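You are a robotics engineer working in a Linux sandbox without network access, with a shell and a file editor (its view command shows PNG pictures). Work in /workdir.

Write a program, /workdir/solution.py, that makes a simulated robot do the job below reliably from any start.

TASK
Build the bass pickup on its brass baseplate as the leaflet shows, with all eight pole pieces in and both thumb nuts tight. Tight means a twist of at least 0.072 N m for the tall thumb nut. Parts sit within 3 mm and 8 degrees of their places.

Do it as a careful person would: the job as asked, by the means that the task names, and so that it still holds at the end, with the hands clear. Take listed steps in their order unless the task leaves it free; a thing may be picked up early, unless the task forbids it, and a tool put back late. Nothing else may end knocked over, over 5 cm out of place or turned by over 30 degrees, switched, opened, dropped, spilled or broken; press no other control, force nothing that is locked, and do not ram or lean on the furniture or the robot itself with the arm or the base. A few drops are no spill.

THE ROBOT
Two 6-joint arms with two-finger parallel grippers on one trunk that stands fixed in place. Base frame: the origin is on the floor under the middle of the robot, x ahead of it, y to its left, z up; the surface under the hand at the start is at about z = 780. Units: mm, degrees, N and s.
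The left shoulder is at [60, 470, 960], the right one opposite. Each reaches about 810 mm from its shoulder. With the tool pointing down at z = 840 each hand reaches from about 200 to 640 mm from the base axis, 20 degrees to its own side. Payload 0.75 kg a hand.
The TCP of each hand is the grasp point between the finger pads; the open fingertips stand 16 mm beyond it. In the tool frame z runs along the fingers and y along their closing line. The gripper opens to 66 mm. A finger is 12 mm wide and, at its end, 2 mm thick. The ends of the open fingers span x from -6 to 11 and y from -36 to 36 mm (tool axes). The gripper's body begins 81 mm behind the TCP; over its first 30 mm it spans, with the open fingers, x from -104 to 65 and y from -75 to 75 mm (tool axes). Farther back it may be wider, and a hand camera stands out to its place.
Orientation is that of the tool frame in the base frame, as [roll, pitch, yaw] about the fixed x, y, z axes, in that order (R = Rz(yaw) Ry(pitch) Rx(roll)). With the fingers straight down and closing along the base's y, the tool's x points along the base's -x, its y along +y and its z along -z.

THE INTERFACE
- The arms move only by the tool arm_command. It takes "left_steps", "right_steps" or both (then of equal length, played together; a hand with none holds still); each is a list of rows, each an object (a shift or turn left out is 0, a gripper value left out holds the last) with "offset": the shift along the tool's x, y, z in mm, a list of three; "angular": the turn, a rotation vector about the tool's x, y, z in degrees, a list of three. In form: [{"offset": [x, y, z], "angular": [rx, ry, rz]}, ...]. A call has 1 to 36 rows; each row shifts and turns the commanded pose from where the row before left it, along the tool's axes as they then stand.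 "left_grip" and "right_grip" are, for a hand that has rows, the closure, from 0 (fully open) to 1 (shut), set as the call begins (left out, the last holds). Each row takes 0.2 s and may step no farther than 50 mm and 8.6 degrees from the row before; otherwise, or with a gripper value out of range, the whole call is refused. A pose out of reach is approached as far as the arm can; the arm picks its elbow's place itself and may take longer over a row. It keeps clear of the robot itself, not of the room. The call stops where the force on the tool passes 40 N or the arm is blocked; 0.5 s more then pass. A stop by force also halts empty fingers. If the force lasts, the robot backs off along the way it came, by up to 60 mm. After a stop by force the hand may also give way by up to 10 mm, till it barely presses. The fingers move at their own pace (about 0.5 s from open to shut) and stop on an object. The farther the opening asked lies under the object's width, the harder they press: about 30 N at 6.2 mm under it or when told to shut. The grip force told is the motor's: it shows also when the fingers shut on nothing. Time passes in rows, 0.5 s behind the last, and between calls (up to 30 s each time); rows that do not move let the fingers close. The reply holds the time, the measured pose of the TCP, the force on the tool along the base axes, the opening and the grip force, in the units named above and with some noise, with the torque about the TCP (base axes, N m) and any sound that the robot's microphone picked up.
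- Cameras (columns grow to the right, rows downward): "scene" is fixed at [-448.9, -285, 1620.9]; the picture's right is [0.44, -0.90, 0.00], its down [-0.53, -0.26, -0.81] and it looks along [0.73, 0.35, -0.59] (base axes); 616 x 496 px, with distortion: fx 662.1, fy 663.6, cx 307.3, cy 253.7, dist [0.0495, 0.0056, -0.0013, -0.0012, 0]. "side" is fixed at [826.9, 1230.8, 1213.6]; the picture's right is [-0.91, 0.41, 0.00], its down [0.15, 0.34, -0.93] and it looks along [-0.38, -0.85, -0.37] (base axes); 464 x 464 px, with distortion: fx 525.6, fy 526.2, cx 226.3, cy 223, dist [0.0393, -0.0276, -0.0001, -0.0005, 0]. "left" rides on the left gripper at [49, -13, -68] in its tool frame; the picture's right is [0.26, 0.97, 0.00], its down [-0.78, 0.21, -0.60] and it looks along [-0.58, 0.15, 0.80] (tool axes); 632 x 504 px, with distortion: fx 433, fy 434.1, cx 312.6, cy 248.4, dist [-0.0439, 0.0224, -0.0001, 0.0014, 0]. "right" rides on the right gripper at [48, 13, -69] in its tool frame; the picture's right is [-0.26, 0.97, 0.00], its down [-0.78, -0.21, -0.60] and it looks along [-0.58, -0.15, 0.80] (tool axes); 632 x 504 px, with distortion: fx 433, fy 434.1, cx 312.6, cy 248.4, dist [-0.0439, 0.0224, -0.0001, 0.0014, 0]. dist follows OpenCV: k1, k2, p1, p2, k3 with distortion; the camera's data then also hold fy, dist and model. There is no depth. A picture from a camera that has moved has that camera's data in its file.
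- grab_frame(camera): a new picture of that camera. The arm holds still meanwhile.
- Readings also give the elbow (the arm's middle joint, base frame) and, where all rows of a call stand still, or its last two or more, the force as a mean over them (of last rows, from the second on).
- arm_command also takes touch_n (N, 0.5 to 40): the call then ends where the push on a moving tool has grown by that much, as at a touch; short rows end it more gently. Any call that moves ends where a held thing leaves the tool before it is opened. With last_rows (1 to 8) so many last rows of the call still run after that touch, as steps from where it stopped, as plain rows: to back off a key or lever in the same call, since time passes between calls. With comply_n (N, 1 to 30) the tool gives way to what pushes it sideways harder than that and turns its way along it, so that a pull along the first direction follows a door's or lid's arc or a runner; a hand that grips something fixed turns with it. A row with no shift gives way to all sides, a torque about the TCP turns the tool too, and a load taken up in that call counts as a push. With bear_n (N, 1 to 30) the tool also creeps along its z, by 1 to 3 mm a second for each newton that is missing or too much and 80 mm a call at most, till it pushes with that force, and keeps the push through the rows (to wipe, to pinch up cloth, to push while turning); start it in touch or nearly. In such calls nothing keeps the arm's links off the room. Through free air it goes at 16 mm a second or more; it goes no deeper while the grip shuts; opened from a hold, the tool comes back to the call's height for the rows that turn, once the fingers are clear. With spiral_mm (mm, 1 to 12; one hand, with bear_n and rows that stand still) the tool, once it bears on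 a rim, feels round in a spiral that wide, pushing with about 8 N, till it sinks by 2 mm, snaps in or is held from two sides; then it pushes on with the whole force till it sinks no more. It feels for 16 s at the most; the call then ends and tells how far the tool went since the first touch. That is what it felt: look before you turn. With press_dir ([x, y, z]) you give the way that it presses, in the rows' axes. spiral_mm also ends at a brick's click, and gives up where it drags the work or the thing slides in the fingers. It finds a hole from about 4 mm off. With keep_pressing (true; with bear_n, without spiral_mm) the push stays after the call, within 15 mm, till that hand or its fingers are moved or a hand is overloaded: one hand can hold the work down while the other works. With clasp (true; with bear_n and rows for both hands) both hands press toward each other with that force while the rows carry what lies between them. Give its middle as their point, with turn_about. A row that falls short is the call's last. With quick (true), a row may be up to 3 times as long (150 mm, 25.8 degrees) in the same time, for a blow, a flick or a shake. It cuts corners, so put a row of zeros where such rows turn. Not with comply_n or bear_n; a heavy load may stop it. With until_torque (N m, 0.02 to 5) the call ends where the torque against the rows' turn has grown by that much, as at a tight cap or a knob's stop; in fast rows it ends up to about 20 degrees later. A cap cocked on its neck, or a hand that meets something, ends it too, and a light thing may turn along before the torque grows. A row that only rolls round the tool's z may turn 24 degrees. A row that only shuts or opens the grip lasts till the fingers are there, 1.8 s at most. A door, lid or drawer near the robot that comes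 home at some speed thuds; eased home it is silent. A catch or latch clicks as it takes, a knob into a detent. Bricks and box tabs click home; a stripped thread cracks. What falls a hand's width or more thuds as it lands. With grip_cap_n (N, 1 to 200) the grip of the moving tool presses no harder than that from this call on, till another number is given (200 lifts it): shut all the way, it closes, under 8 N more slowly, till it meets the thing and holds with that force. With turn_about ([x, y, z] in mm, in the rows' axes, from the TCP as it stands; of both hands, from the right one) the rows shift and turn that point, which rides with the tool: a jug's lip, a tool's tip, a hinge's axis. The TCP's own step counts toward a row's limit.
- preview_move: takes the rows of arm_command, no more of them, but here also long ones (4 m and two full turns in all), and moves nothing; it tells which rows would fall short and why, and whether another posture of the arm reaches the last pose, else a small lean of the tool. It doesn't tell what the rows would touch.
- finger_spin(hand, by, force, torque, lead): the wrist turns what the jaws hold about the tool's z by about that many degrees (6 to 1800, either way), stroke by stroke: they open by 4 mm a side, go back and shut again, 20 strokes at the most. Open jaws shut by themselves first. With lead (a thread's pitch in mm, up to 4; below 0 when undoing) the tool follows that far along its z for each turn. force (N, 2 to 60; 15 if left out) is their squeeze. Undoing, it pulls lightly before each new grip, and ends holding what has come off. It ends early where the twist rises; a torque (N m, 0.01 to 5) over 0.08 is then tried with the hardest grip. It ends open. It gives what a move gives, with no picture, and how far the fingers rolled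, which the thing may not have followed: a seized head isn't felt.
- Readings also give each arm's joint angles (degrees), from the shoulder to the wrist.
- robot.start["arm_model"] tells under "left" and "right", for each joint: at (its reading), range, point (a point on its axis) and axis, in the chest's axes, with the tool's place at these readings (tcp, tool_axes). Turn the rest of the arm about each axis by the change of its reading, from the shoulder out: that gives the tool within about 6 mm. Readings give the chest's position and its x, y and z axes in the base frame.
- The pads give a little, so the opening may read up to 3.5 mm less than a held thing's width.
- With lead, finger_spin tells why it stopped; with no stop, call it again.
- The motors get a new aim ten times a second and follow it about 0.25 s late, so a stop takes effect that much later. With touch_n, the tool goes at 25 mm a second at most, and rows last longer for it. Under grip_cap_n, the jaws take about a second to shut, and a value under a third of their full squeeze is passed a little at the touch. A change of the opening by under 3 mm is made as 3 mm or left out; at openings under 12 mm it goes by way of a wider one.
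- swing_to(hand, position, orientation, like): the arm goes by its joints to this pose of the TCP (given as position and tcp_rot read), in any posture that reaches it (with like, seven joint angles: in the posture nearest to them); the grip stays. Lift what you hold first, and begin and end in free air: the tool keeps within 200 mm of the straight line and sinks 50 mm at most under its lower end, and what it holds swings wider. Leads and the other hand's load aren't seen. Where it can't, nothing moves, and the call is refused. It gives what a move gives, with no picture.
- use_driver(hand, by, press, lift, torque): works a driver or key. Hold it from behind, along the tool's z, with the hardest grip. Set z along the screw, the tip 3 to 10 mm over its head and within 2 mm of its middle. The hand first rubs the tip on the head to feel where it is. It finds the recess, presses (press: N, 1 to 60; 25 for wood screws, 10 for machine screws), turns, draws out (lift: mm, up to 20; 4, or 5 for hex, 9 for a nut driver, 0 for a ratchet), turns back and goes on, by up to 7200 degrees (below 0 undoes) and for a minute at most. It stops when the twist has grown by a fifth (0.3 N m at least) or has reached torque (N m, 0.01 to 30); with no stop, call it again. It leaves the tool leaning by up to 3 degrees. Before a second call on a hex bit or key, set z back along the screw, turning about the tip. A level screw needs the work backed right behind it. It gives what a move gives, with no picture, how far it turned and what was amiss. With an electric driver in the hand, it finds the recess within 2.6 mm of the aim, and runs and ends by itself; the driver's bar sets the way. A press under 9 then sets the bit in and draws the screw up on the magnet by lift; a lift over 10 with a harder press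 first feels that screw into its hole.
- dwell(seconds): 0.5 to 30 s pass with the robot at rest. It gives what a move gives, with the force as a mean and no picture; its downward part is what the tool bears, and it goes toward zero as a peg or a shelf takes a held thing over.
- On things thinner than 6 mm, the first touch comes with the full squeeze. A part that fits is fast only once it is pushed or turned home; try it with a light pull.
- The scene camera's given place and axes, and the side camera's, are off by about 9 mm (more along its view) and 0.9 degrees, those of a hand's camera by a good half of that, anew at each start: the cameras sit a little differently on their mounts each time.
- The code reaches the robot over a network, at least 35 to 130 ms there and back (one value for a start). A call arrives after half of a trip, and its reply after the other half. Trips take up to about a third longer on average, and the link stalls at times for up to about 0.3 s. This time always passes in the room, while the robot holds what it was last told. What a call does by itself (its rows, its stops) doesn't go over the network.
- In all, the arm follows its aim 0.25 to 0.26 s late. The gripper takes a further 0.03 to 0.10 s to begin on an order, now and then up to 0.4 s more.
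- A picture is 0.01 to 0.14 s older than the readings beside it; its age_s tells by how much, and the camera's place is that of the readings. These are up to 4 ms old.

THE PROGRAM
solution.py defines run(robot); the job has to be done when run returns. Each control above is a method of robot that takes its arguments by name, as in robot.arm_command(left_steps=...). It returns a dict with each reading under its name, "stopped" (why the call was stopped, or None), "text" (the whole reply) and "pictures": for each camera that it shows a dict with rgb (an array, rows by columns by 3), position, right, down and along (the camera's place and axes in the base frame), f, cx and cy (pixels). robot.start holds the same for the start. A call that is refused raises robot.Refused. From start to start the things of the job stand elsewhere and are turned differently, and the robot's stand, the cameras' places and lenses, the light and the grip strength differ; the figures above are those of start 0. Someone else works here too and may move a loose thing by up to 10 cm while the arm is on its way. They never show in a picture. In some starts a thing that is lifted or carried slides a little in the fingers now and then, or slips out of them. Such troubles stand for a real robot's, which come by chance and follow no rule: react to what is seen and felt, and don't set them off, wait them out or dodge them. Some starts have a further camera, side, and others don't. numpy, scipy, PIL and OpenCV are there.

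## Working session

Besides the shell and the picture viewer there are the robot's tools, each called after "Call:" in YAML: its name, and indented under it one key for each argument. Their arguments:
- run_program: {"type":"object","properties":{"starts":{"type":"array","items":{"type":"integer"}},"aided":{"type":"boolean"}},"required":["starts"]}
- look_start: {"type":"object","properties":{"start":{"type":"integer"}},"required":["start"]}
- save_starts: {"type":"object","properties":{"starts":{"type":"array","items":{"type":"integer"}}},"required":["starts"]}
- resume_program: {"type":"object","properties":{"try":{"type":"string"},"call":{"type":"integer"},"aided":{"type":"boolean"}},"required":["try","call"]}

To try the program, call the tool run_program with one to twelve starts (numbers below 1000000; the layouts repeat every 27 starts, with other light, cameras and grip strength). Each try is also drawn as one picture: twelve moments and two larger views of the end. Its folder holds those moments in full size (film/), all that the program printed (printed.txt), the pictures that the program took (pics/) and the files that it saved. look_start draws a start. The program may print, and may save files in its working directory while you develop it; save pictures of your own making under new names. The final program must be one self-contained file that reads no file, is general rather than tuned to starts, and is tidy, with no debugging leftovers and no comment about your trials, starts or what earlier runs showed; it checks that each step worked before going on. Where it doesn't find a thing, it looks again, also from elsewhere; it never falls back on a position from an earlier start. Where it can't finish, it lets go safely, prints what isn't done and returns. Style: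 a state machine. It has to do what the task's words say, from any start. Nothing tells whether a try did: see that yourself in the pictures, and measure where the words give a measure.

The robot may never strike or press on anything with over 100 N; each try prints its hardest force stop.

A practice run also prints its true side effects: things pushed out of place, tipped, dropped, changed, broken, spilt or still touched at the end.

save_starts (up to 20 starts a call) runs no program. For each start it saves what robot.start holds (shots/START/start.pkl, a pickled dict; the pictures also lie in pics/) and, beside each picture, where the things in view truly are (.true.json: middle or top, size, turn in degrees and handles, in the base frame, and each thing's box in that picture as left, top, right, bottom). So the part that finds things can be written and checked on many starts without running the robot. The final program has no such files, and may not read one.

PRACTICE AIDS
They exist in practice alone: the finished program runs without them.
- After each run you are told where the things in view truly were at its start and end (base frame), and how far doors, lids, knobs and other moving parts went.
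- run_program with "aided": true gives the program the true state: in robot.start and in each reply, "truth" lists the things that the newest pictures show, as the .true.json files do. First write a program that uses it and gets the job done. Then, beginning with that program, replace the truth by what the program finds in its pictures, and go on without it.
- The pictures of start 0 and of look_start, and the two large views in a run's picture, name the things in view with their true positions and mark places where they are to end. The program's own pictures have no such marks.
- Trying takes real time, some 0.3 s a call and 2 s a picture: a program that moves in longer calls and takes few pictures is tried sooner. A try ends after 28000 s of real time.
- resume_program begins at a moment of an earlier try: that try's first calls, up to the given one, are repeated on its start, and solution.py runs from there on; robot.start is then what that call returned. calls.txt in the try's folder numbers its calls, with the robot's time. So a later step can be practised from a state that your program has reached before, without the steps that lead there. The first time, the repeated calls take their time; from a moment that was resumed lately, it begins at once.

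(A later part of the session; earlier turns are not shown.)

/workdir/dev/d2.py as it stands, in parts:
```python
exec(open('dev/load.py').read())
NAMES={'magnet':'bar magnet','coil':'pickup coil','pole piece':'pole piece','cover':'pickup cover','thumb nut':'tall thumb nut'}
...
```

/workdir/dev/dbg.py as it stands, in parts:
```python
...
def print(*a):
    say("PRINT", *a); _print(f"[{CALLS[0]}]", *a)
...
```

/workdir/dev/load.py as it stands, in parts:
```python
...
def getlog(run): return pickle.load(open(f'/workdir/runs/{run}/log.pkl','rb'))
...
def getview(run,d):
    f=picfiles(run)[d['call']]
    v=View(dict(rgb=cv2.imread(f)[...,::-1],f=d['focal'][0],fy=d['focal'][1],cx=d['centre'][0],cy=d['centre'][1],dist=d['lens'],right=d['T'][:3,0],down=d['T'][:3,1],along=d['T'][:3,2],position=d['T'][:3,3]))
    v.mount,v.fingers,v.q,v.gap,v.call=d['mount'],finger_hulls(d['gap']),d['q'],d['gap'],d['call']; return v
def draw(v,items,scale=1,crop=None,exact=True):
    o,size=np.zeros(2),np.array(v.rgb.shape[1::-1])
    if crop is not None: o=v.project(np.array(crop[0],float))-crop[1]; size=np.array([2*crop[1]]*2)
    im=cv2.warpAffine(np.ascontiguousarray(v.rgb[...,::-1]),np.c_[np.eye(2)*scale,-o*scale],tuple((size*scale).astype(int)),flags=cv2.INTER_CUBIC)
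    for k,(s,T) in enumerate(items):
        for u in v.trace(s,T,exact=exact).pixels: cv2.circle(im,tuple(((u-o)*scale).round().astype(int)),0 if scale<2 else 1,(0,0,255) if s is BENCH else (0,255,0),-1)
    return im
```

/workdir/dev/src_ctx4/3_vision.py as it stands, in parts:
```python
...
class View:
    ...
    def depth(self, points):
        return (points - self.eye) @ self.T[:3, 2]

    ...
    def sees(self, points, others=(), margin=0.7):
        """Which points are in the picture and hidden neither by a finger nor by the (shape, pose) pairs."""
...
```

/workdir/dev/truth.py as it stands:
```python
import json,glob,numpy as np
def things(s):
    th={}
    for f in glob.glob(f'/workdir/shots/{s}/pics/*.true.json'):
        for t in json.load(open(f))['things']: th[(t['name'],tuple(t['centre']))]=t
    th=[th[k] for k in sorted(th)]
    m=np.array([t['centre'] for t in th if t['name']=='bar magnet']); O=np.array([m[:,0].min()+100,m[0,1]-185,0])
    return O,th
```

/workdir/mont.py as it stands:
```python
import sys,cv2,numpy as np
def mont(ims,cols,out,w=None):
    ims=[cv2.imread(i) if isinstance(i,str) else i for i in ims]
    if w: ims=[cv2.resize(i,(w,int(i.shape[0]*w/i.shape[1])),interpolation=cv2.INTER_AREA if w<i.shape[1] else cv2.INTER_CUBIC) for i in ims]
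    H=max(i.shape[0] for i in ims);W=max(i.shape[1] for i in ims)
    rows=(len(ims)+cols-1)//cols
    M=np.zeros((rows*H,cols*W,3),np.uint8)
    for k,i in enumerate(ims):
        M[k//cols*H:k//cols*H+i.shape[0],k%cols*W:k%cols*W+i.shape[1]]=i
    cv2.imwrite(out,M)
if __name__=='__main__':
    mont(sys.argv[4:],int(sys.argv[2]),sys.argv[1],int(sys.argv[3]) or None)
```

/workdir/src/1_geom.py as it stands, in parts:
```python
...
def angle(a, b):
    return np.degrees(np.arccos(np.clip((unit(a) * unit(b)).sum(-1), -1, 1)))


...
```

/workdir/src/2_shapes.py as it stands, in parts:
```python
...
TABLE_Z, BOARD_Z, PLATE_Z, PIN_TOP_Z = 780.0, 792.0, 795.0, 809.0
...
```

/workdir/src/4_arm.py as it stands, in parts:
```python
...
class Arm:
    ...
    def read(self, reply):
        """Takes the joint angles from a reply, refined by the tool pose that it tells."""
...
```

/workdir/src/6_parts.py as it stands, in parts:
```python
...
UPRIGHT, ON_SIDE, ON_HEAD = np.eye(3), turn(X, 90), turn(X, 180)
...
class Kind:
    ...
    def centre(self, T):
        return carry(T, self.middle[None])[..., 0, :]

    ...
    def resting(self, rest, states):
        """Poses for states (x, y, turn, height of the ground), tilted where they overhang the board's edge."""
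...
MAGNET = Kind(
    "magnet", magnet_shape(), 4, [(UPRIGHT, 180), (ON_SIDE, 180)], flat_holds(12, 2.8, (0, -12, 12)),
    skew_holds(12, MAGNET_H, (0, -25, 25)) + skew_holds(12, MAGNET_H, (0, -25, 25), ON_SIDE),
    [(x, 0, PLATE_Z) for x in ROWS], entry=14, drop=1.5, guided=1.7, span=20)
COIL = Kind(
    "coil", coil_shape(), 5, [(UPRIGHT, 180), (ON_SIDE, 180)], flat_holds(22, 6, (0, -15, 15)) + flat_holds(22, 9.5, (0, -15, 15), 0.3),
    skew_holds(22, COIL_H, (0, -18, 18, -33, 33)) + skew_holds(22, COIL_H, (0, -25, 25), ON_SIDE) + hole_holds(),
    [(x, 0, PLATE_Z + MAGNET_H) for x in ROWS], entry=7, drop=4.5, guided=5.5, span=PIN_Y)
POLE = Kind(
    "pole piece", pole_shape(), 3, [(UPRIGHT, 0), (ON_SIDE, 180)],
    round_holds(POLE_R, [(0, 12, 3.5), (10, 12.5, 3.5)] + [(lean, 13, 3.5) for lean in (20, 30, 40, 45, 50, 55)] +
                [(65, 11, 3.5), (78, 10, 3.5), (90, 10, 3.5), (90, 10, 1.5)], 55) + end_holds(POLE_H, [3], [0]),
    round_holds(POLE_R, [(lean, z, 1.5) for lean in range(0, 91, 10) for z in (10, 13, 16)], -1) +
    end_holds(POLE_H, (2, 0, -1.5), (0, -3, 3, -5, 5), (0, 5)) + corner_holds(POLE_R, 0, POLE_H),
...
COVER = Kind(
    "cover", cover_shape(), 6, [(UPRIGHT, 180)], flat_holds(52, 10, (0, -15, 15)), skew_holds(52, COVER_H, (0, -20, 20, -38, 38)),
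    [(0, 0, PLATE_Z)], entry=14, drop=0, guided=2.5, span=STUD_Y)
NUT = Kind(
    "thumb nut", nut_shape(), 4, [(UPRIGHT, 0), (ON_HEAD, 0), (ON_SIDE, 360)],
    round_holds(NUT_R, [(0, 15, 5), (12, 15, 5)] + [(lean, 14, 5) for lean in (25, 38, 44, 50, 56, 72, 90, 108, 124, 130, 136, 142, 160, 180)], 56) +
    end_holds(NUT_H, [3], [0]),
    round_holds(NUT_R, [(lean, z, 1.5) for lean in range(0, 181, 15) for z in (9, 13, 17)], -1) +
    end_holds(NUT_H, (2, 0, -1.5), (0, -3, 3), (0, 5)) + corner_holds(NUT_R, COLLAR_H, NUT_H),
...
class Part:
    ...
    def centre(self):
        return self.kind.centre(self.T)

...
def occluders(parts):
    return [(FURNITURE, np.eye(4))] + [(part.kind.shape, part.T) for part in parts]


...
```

```bash
cd /workdir; export OPENBLAS_NUM_THREADS=1; cat > dev/t3.py <<'E'
exec(open('dev/load.py').read())
K={'bar magnet':MAGNET,'pickup coil':COIL,'pole piece':POLE,'pickup cover':COVER,'tall thumb nut':NUT}
for s in range(40):
    O,th=things(s)
    for t in th:
        if t['name'] in K and min(abs(t['tilt']-a) for a in (0,90,180))>2:
            c=np.array(t['centre'])-O; k=K[t['name']]
            rest=UPRIGHT if t['tilt']<45 else ON_SIDE
            T=k.resting(rest,np.array([[c[0],c[1],t['yaw'],TABLE_Z]]))[0]
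            print(s,t['name'],c,'yaw',t['yaw'],'tilt',t['tilt'],'| model z %.0f tilt %.0f'%(k.centre(T)[2],angle(T[:3,2],Z)))
E
python dev/t3.py
cat > dev/h3.py <<'E'
exec(open('dev/load.py').read())
# survey crops: run:x,y,z,r
ims=[]
for a in sys.argv[1:]:
    run,c=a.split(':'); run=run.replace('s','_start'); *c,r=map(float,c.split(',')); c=np.array(c)
    views=[getview(run,d) for d in [e for e in getlog(run) if e[0]=='survey'][0][2]]
    views=sorted([v for v in views if v.sees(c[None],occluders([]))[0]],key=lambda v:v.depth(c))[:6]
    for v in views:
        p=int(r*v.focal[0]/v.depth(c)); ims.append(draw(v,[],150/p,(c,p))[:298,:298])
    ims+=[ims[0]*0]*(6-len(views))
mont(ims,6,'v/a.png',298)
E
python dev/h3.py 014s7:89,-260,800,90 013s18:-143,63,791,30
```

```text
1 pickup cover [  68. -272.  800.] yaw -123.0 tilt 12 | model z 804 tilt 10
4 pickup coil [ 92. 165. 798.] yaw 53.0 tilt 19 | model z 798 tilt 20
4 pickup cover [  92. -208.  804.] yaw 16.0 tilt 10 | model z 804 tilt 9
6 pickup cover [  96. -121.  802.] yaw 85.0 tilt 23 | model z 802 tilt 20
7 pickup cover [  89. -260.  798.] yaw 40.0 tilt 14 | model z 804 tilt 12
9 pickup cover [  81. -281.  798.] yaw 15.0 tilt 15 | model z 801 tilt 14
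11 pickup cover [  63. -274.  800.] yaw 176.0 tilt 13 | model z 803 tilt 22
13 pickup cover [ 103. -232.  802.] yaw -47.0 tilt 10 | model z 802 tilt 10
16 pickup cover [  45. -275.  803.] yaw 112.0 tilt 9 | model z 803 tilt 9
17 pickup coil [ 93. 190. 798.] yaw 120.0 tilt 21 | model z 798 tilt 22
17 pickup cover [ 101. -156.  803.] yaw 90.0 tilt 5 | model z 801 tilt 19
18 tall thumb nut [-143.   13.  791.] yaw 168.0 tilt 56 | model z 788 tilt 90
19 pickup coil [ 94. 196. 797.] yaw 122.0 tilt 19 | model z 797 tilt 20
20 pickup coil [100. 106. 794.] yaw 101.0 tilt 25 | model z 794 tilt 26
20 tall thumb nut [-144.  160.  791.] yaw -178.0 tilt 60 | model z 788 tilt 90
25 pickup cover [  92. -223.  804.] yaw -30.0 tilt 10 | model z 804 tilt 10
26 pickup cover [  97. -231.  803.] yaw 42.0 tilt 11 | model z 803 tilt 11
28 pickup cover [  68. -272.  800.] yaw -123.0 tilt 12 | model z 804 tilt 10
31 pickup coil [ 92. 165. 798.] yaw 53.0 tilt 19 | model z 798 tilt 20
31 pickup cover [  92. -208.  804.] yaw 16.0 tilt 10 | model z 804 tilt 9
33 pickup cover [  96. -121.  802.] yaw 85.0 tilt 23 | model z 802 tilt 20
34 pickup cover [  89. -260.  798.] yaw 40.0 tilt 14 | model z 804 tilt 12
36 pickup cover [  81. -281.  798.] yaw 15.0 tilt 15 | model z 801 tilt 14
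38 pickup cover [  63. -274.  800.] yaw 176.0 tilt 13 | model z 803 tilt 22
```

View /workdir/v/a.png

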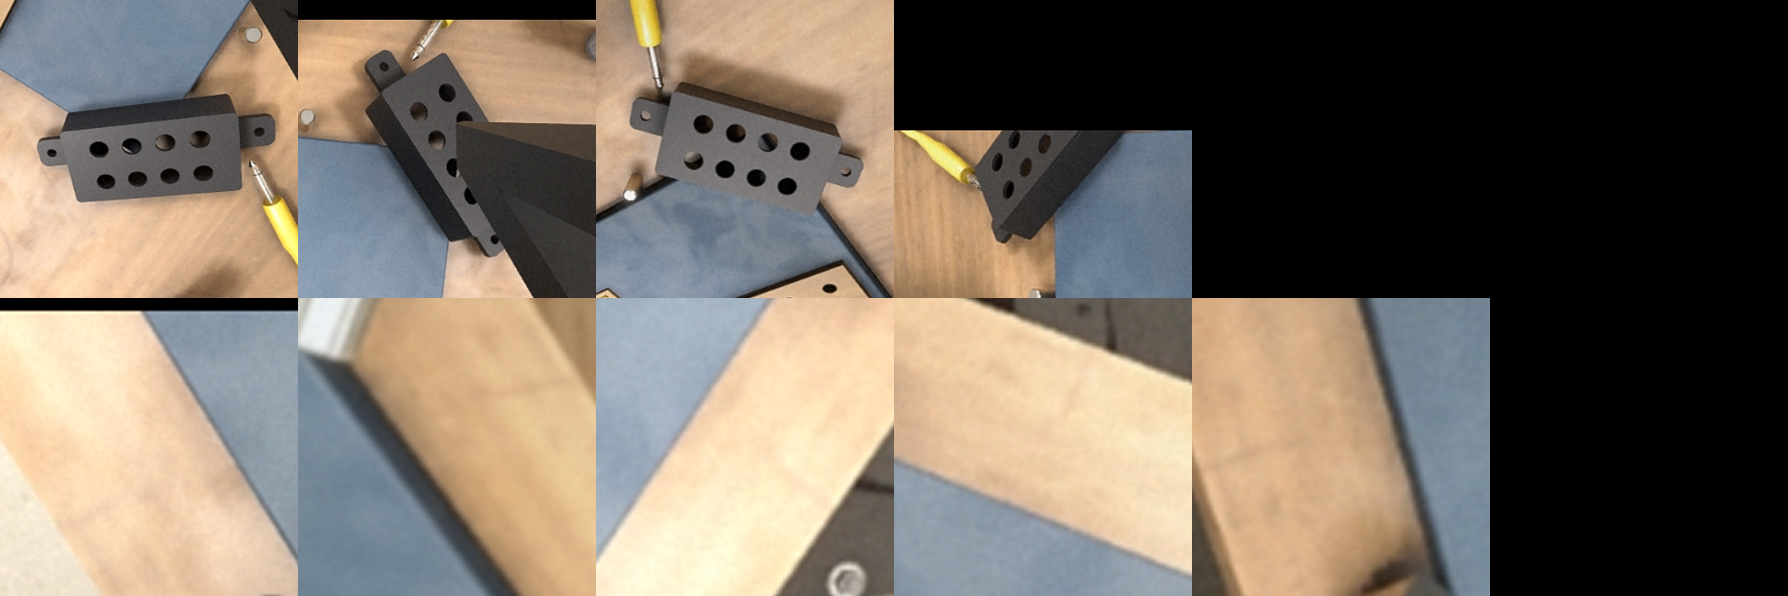

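```bash
cd /workdir; wc -l src/*; cat src/1_geom.py src/2_shapes.py
```

```text
    89 src/1_geom.py
   245 src/2_shapes.py
   224 src/3_vision.py
   330 src/4_arm.py
   146 src/5_room.py
   358 src/6_parts.py
   192 src/7_plan.py
   452 src/8_job.py
  2036 total
"""Builds the bass pickup: two magnets, two coils, eight pole pieces, the cover, two thumb nuts.

All planning is done in the bench frame: the base frame shifted sideways so that its z axis
goes through the middle of the baseplate. Each arm is calibrated against the work board with
its hand camera, the parts are found by fitting their outlines to the pictures, and a state
machine fetches and fits them one by one, checking each step. Units: mm, degrees, N and s.
"""
import copy
import itertools

import cv2
import numpy as np
from scipy.optimize import nnls
from scipy.spatial import ConvexHull
from scipy.spatial.transform import Rotation


class Setback(Exception):
    """A step did not work; the state machine decides how to go on."""


# ---------------------------------------------------------------- geometry

X, Y, Z = np.eye(3)


def turn(axis, degrees):
    """Rotation matrices about a unit axis."""
    a = np.radians(np.asarray(degrees, float))[..., None, None]
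    k = np.cross(np.eye(3), axis)
    return np.eye(3) + np.sin(a) * k + (1 - np.cos(a)) * (k @ k)


def pose(rotation=np.eye(3), position=(0, 0, 0)):
    """Homogeneous 4 x 4 poses."""
    rotation, position = np.asarray(rotation, float), np.asarray(position, float)
    T = np.zeros(np.broadcast_shapes(rotation.shape[:-2], position.shape[:-1]) + (4, 4))
    T[..., :3, :3], T[..., :3, 3], T[..., 3, 3] = rotation, position, 1
    return T


def shift(x=0.0, y=0.0, z=0.0):
    return pose(position=(x, y, z))


def inverse(T):
    return np.linalg.inv(T)


def carry(T, points):
    """Points (n x 3) taken through one pose or through many."""
    return points @ np.swapaxes(T[..., :3, :3], -1, -2) + T[..., None, :3, 3]


def nudge(T, step):
    """T shifted by step[:3] and turned about its own origin by step[3:], in the outer axes."""
    return pose(Rotation.from_rotvec(step[3:], degrees=True).as_matrix() @ T[..., :3, :3], T[..., :3, 3] + step[:3])


def difference(A, B):
    """The step that nudges A to B."""
    rotation = B[..., :3, :3] @ np.swapaxes(A[..., :3, :3], -1, -2)
    return np.concatenate([B[..., :3, 3] - A[..., :3, 3], Rotation.from_matrix(rotation).as_rotvec(degrees=True)], -1)


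def unit(v):
    return v / (np.linalg.norm(v, axis=-1, keepdims=True) + 1e-12)


def angle(a, b):
    return np.degrees(np.arccos(np.clip((unit(a) * unit(b)).sum(-1), -1, 1)))


def aligning(a, b):
    """The shortest rotation that takes direction a to direction b."""
    return turn(unit(np.cross(a, b)), angle(a, b))


def planar(T):
    """The share of a small motion that lies in the plane of the bench."""
    return nudge(np.eye(4), difference(np.eye(4), T @ shift(z=800)) * [1, 1, 0, 0, 0, 1])


def spread(T, shifts, turns):
    """Information matrix of a pose from its standard deviations along and about the axes of T."""
    axes = np.kron(np.eye(2), T[:3, :3])
    sigma = np.concatenate([np.broadcast_to(shifts, 3), np.broadcast_to(turns, 3)])
    return axes @ np.diag(1.0 / sigma ** 2) @ axes.T


# ---------------------------------------------------------------- shapes

TABLE_Z, BOARD_Z, PLATE_Z, PIN_TOP_Z = 780.0, 792.0, 795.0, 809.0
BOARD = (-130.0, 90.0, -270.0, 270.0)
FRAME = (-31.95, 31.95, -81.55, 81.55)
BLOCK = (-108.0, -27.0, -262.0, -120.0)
ROWS = (-11.5, 11.5)
HOLES = (-28.5, -9.5, 9.5, 28.5)
PIN_Y, STUD_Y = 39.5, 64.0
MAGNET_H, COIL_H, POLE_H, COVER_H, EAR_H, NUT_H = 7.0, 13.0, 20.0, 23.5, 3.5, 22.0
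POLE_R, NUT_R, BORE_R, COLLAR_R, COLLAR_H, THREAD = 4.75, 8.4, 2.73, 5.1, 4.0, 4.8

# Tones: how the colour changes from the inside of an edge to its outside.
ANY, DARKER, LIGHTER = (0, 0, 0), (-0.4, -0.4, -0.2), (0.4, 0.4, 0.2)
OFF_WOOD, ONTO_WOOD, OFF_BLUE = (-1, 0, 0), (1, 0, 0), (0.7, 0, -0.3)


def rounded(x0, x1, y0, y1, r=0.0):
    """Corners of a rectangle with rounded corners, anticlockwise."""
    if not r:
        return np.array([(x1, y1), (x0, y1), (x0, y0), (x1, y0)], float)
    arcs = np.radians(90 * np.arange(4)[:, None] + np.linspace(0, 90, 6 if r > 4 else 3))
    return (rounded(x0 + r, x1 - r, y0 + r, y1 - r)[:, None] + r * np.stack([np.cos(arcs), np.sin(arcs)], -1)).reshape(-1, 2)


def circle(r, x=0.0, y=0.0, n=24):
    """Corners of a polygon whose sides touch the circle."""
    a = 2 * np.pi * np.arange(n) / n
    return np.array([x, y]) + r / np.cos(np.pi / n) * np.c_[np.cos(a), np.sin(a)]


def inside(region, points, grown=0.0):
    """Which points lie over a rectangle (x0, x1, y0, y1)."""
    return ((points[..., :2] > np.array(region[0:4:2]) - grown) & (points[..., :2] < np.array(region[1:4:2]) + grown)).all(-1)


def at_height(outline, z):
    return np.c_[outline, np.full(len(outline), float(z))]


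class Hull:
    """A convex solid."""

    def __init__(self, corners, grown=0.0):
        self.corners = np.asarray(corners, float)
        self.planes = np.unique(ConvexHull(self.corners).equations.round(4), axis=0) - [0, 0, 0, grown]
        self.low, self.high = self.corners.min(0) - grown, self.corners.max(0) + grown

    def distance(self, points):
        return (points @ self.planes[:, :3].T + self.planes[:, 3]).max(-1)

    def hides(self, eye, points, margin):
        """Which points the solid, grown by margin, hides from the eye."""
        start = eye[..., None, :] @ self.planes[:, :3].T + self.planes[:, 3] - margin
        rate = (points - eye[..., None, :]) @ self.planes[:, :3].T
        crossing = -start / np.where(np.abs(rate) < 1e-9, 1e-9, rate)
        enter = np.where(rate <= -1e-9, crossing, 0).max(-1, initial=0)
        leave = np.where(rate > -1e-9, crossing, 1).min(-1, initial=1)
        return enter < leave


class Shape:
    """A thing as the cameras see it: convex solids and a table of sample points on its edges.

    A sample lies between two faces. It shows when either face is turned to the eye or, for a
    contour, when just one is. Samples that are not 'exact' are never used to measure a pose.
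    Bright steel also has patches (point, normal, area), which mirror either the room or the bench.
    """

    def __init__(self, pitch):
        self.pitch, self.hulls, self.table, self.patches = pitch, [], np.zeros((0, 18)), np.zeros((0, 7))

    def edge(self, a, b, face, side, tone=ANY, contour=False, exact=True):
        a, b = np.array(a, float), np.array(b, float)
        length = np.linalg.norm(b - a)
        n = max(1, round(length / self.pitch))
        points = a + np.outer((np.arange(n) + 0.5) / n, b - a)
        rest = np.r_[unit(b - a), face, side, tone, length / n, contour, exact]
        self.table = np.vstack([self.table, np.c_[points, np.tile(rest, (n, 1))]])

    def rim(self, outline, z, up, **style):
        """The edge round a level face, which looks up (1) or down (-1)."""
        corners = at_height(outline, z)
        for a, b in zip(corners, np.roll(corners, -1, 0)):
            self.edge(a, b, up * Z, unit(np.cross(b - a, Z)), **style)

    def hole(self, r, x, y, z, up, tone=DARKER, exact=True):
        corners = at_height(circle(r, x, y, 16 if r > 3 else 8), z)
        for a, b in zip(corners, np.roll(corners, -1, 0)):
            self.edge(a, b, up * Z, up * Z + 1e-3 * unit(np.cross(Z, b - a)), tone, exact=exact)

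    def solid(self, outline, z0, z1):
        self.hulls.append(Hull(np.vstack([at_height(outline, z0), at_height(outline, z1)])))

    def walls(self, outline, z0, z1, exact=True):
        """The upright contours of a prism."""
        corners = at_height(outline, 0)
        normals = unit(np.cross(np.roll(corners, -1, 0) - corners, Z))
        for corner, before, after in zip(corners, np.roll(normals, 1, 0), normals):
            self.edge(corner + z0 * Z, corner + z1 * Z, before, after, contour=True, exact=exact)

    def prism(self, outline, z0, z1, exact=True):
        self.solid(outline, z0, z1)
        self.rim(outline, z1, 1, exact=exact)
        self.rim(outline, z0, -1, exact=exact)
        self.walls(outline, z0, z1, exact)

    def steel(self, rings):
        """Patches on a turned part. Each ring is (r0, z0, r1, z1), listed from bottom to top."""
        for r0, z0, r1, z1 in rings:
            area = np.pi * (r0 + r1) * np.hypot(r1 - r0, z1 - z0)
            k = np.arange(round(area / self.pitch ** 2 / 2))
            part, out = ((k + 0.5) / len(k))[:, None], turn(Z, 137.5 * k) @ X
            points = out * np.sqrt(r0 ** 2 + part * (r1 ** 2 - r0 ** 2)) + Z * (z0 + part * (z1 - z0))
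            self.patches = np.vstack([self.patches, np.c_[points, unit(out * (z1 - z0) - Z * (r1 - r0)), np.full(len(k), area / len(k))]])

    def showing(self, rows, eye):
        """Which of these rows of the table an eye (or each of many) in the shape's frame sees."""
        sight = eye[..., None, :] - rows[:, :3]
        first, second = (sight * rows[:, 6:9]).sum(-1) > 0, (sight * rows[:, 9:12]).sum(-1) > 0
        shown = np.where(rows[:, 16] > 0, first != second, first | second)
        for hull in self.hulls:
            shown &= ~hull.hides(eye, rows[:, :3], -0.25)
        return shown

    @property
    def corners(self):
        return np.vstack([hull.corners for hull in self.hulls])


def bench_shape():
    s = Shape(3.0)
    s.solid(rounded(*FRAME), BOARD_Z, PLATE_Z)
    s.rim(rounded(*FRAME), 796, 1, tone=OFF_WOOD)
    s.solid(rounded(*BLOCK), BOARD_Z, 799)
    s.rim(rounded(*BLOCK), 799, 1, tone=OFF_WOOD)
    for x in (-90, -45):
        for y in (-140, -174, -208, -242):
            s.hole(5.1, x, y, 799, 1, OFF_WOOD)
            s.hole(5.1, x, y, BOARD_Z, 1, exact=False)
    for y in (165, 205):
        s.solid(rounded(-115, -40, y - 4, y + 4), BOARD_Z, 798)
        s.rim(rounded(-115, -40, y - 4, y + 4), 798, 1, tone=OFF_WOOD)
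        s.rim(rounded(-115, -40, y - 4, y + 4), BOARD_Z, -1, exact=False)
    s.rim(rounded(*FRAME), BOARD_Z, -1, exact=False)
    s.rim(rounded(*BLOCK), BOARD_Z, -1, exact=False)
    s.rim(rounded(-27.3, 27.3, -75.4, 75.4), 795.5, 1, exact=False)
    for x in (-19.2, -3.9, 3.9, 19.2):
        s.prism(rounded(x - 0.75, x + 0.75, -30, 30), PLATE_Z, PLATE_Z + 2, exact=False)
    for sign in (-1, 1):
        s.prism(circle(2.5, 0, sign * STUD_Y, 8), PLATE_Z, PIN_TOP_Z, exact=False)
        for x in ROWS:
            s.prism(circle(1.5, x, sign * PIN_Y, 6), PLATE_Z, PIN_TOP_Z, exact=False)
    s.pitch = 4.0
    s.solid(rounded(*BOARD), TABLE_Z, BOARD_Z)
    s.rim(rounded(*BOARD), BOARD_Z, 1, tone=OFF_BLUE, contour=True)
    s.rim(rounded(*BOARD), TABLE_Z + 1, -1, tone=OFF_BLUE, contour=True)
    s.rim(rounded(*BOARD), BOARD_Z, 1, exact=False)
    return s


def magnet_shape():
    s = Shape(2.0)
    s.prism(rounded(-37, 37, -6, 6), 0, MAGNET_H)
    return s


def coil_shape():
    s = Shape(2.5)
    flange = rounded(-46, 46, -11, 11, 9)
    s.solid(rounded(-44, 44, -9.5, 9.5, 8), 0, COIL_H)
    for face, inner, up in ((COIL_H, COIL_H - 1.5, 1), (0, 1.5, -1)):
        s.solid(flange, face, inner)
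        s.rim(flange, face, up)
        s.rim(flange, inner, -up, exact=False)
        for x in HOLES:
            s.hole(5.05, x, 0, face, up)
        for x in (-PIN_Y, PIN_Y):
            s.hole(1.8, x, 0, face, up)
    return s


def pole_shape():
    s = Shape(1.5)
    s.prism(circle(POLE_R), 0.7, POLE_H - 0.7)
    s.solid(circle(POLE_R - 0.7, n=12), 0, POLE_H)
    s.rim(circle(POLE_R - 0.7, n=16), POLE_H, 1)
    s.rim(circle(POLE_R - 0.7, n=16), 0, -1)
    s.steel([(0, 0, POLE_R - 0.5, 0), (POLE_R, 0.5, POLE_R, POLE_H - 0.5), (POLE_R - 0.5, POLE_H, 0, POLE_H)])
    return s


def cover_shape():
    s = Shape(3.0)
    s.prism(rounded(-49.7, 49.7, -26, 26, 3), 0, COVER_H)
    s.prism(rounded(-73, 73, -9, 9, 4), 0, EAR_H)
    for x in HOLES:
        for y in ROWS:
            s.hole(5.4, x, y, COVER_H, 1, ANY)
    for x in (-STUD_Y, STUD_Y):
        s.hole(2.7, x, 0, EAR_H, 1, ANY)
    return s


def nut_shape():
    s, flutes = Shape(1.5), circle(NUT_R + 0.5)
    s.solid(circle(NUT_R), COLLAR_H, NUT_H)
    s.rim(circle(NUT_R + 0.1), NUT_H, 1)
    s.rim(flutes, COLLAR_H + 0.5, -1)
    s.walls(flutes, COLLAR_H + 0.5, NUT_H - 0.5)
    s.prism(circle(COLLAR_R), 0, COLLAR_H)
    s.hole(BORE_R, 0, 0, NUT_H, 1, ANY)
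    s.hole(BORE_R, 0, 0, 0, -1, ANY)
    s.steel([(BORE_R, 0, COLLAR_R, 0), (COLLAR_R, 0, COLLAR_R, COLLAR_H), (COLLAR_R, COLLAR_H, NUT_R, COLLAR_H),
             (NUT_R, COLLAR_H, NUT_R, NUT_H), (NUT_R, NUT_H, BORE_R, NUT_H)])
    return s


BENCH = bench_shape()

# A finger, for one on the tool's +y side with the jaws shut: the four corners of its tip and of
# its root (near and far from the camera, inner and outer), and the block that carries it.
PINCH, TIP_WIDTH, FULL_GAP = np.array([3.6, 0.0, 16.0]), 10.4, 66.0
FINGER = np.array([(8.77, 0, 16), (8.77, 0.4, 16), (-1.6, 0, 16), (-1.6, 0.4, 16),
                   (21.1, 5.4, -44), (21.1, 25.6, -44), (-22.1, 5.4, -44), (-22.1, 22, -44)])
KNUCKLE = np.array([(x, y, z) for x in (-27, 27) for y in (0, 24) for z in (-40, -80)], float)


def finger_hulls(gap):
    return [Hull((corners + [0, gap / 2, 0]) * [1, side, 1]) for corners in (FINGER, KNUCKLE) for side in (-1, 1)]


def finger_shape(gap):
    """The edges of both fingers that stand against the background in the hand camera."""
    s = Shape(1.0)
    for side in (-1, 1):
        c = (FINGER + [0, gap / 2, 0]) * [1, side, 1]
        for a, b, out in ((c[0], c[2], Z), (c[1], (c[1] + c[5]) / 2, X + side * Y), (c[2], (c[2] + c[6]) / 2, -X - side * Y)):
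            s.edge(a + unit(b - a), b - unit(b - a), X - Z, X - Z + 1e-3 * out, LIGHTER)
    return s


OPEN_FINGERS = finger_hulls(FULL_GAP)
```

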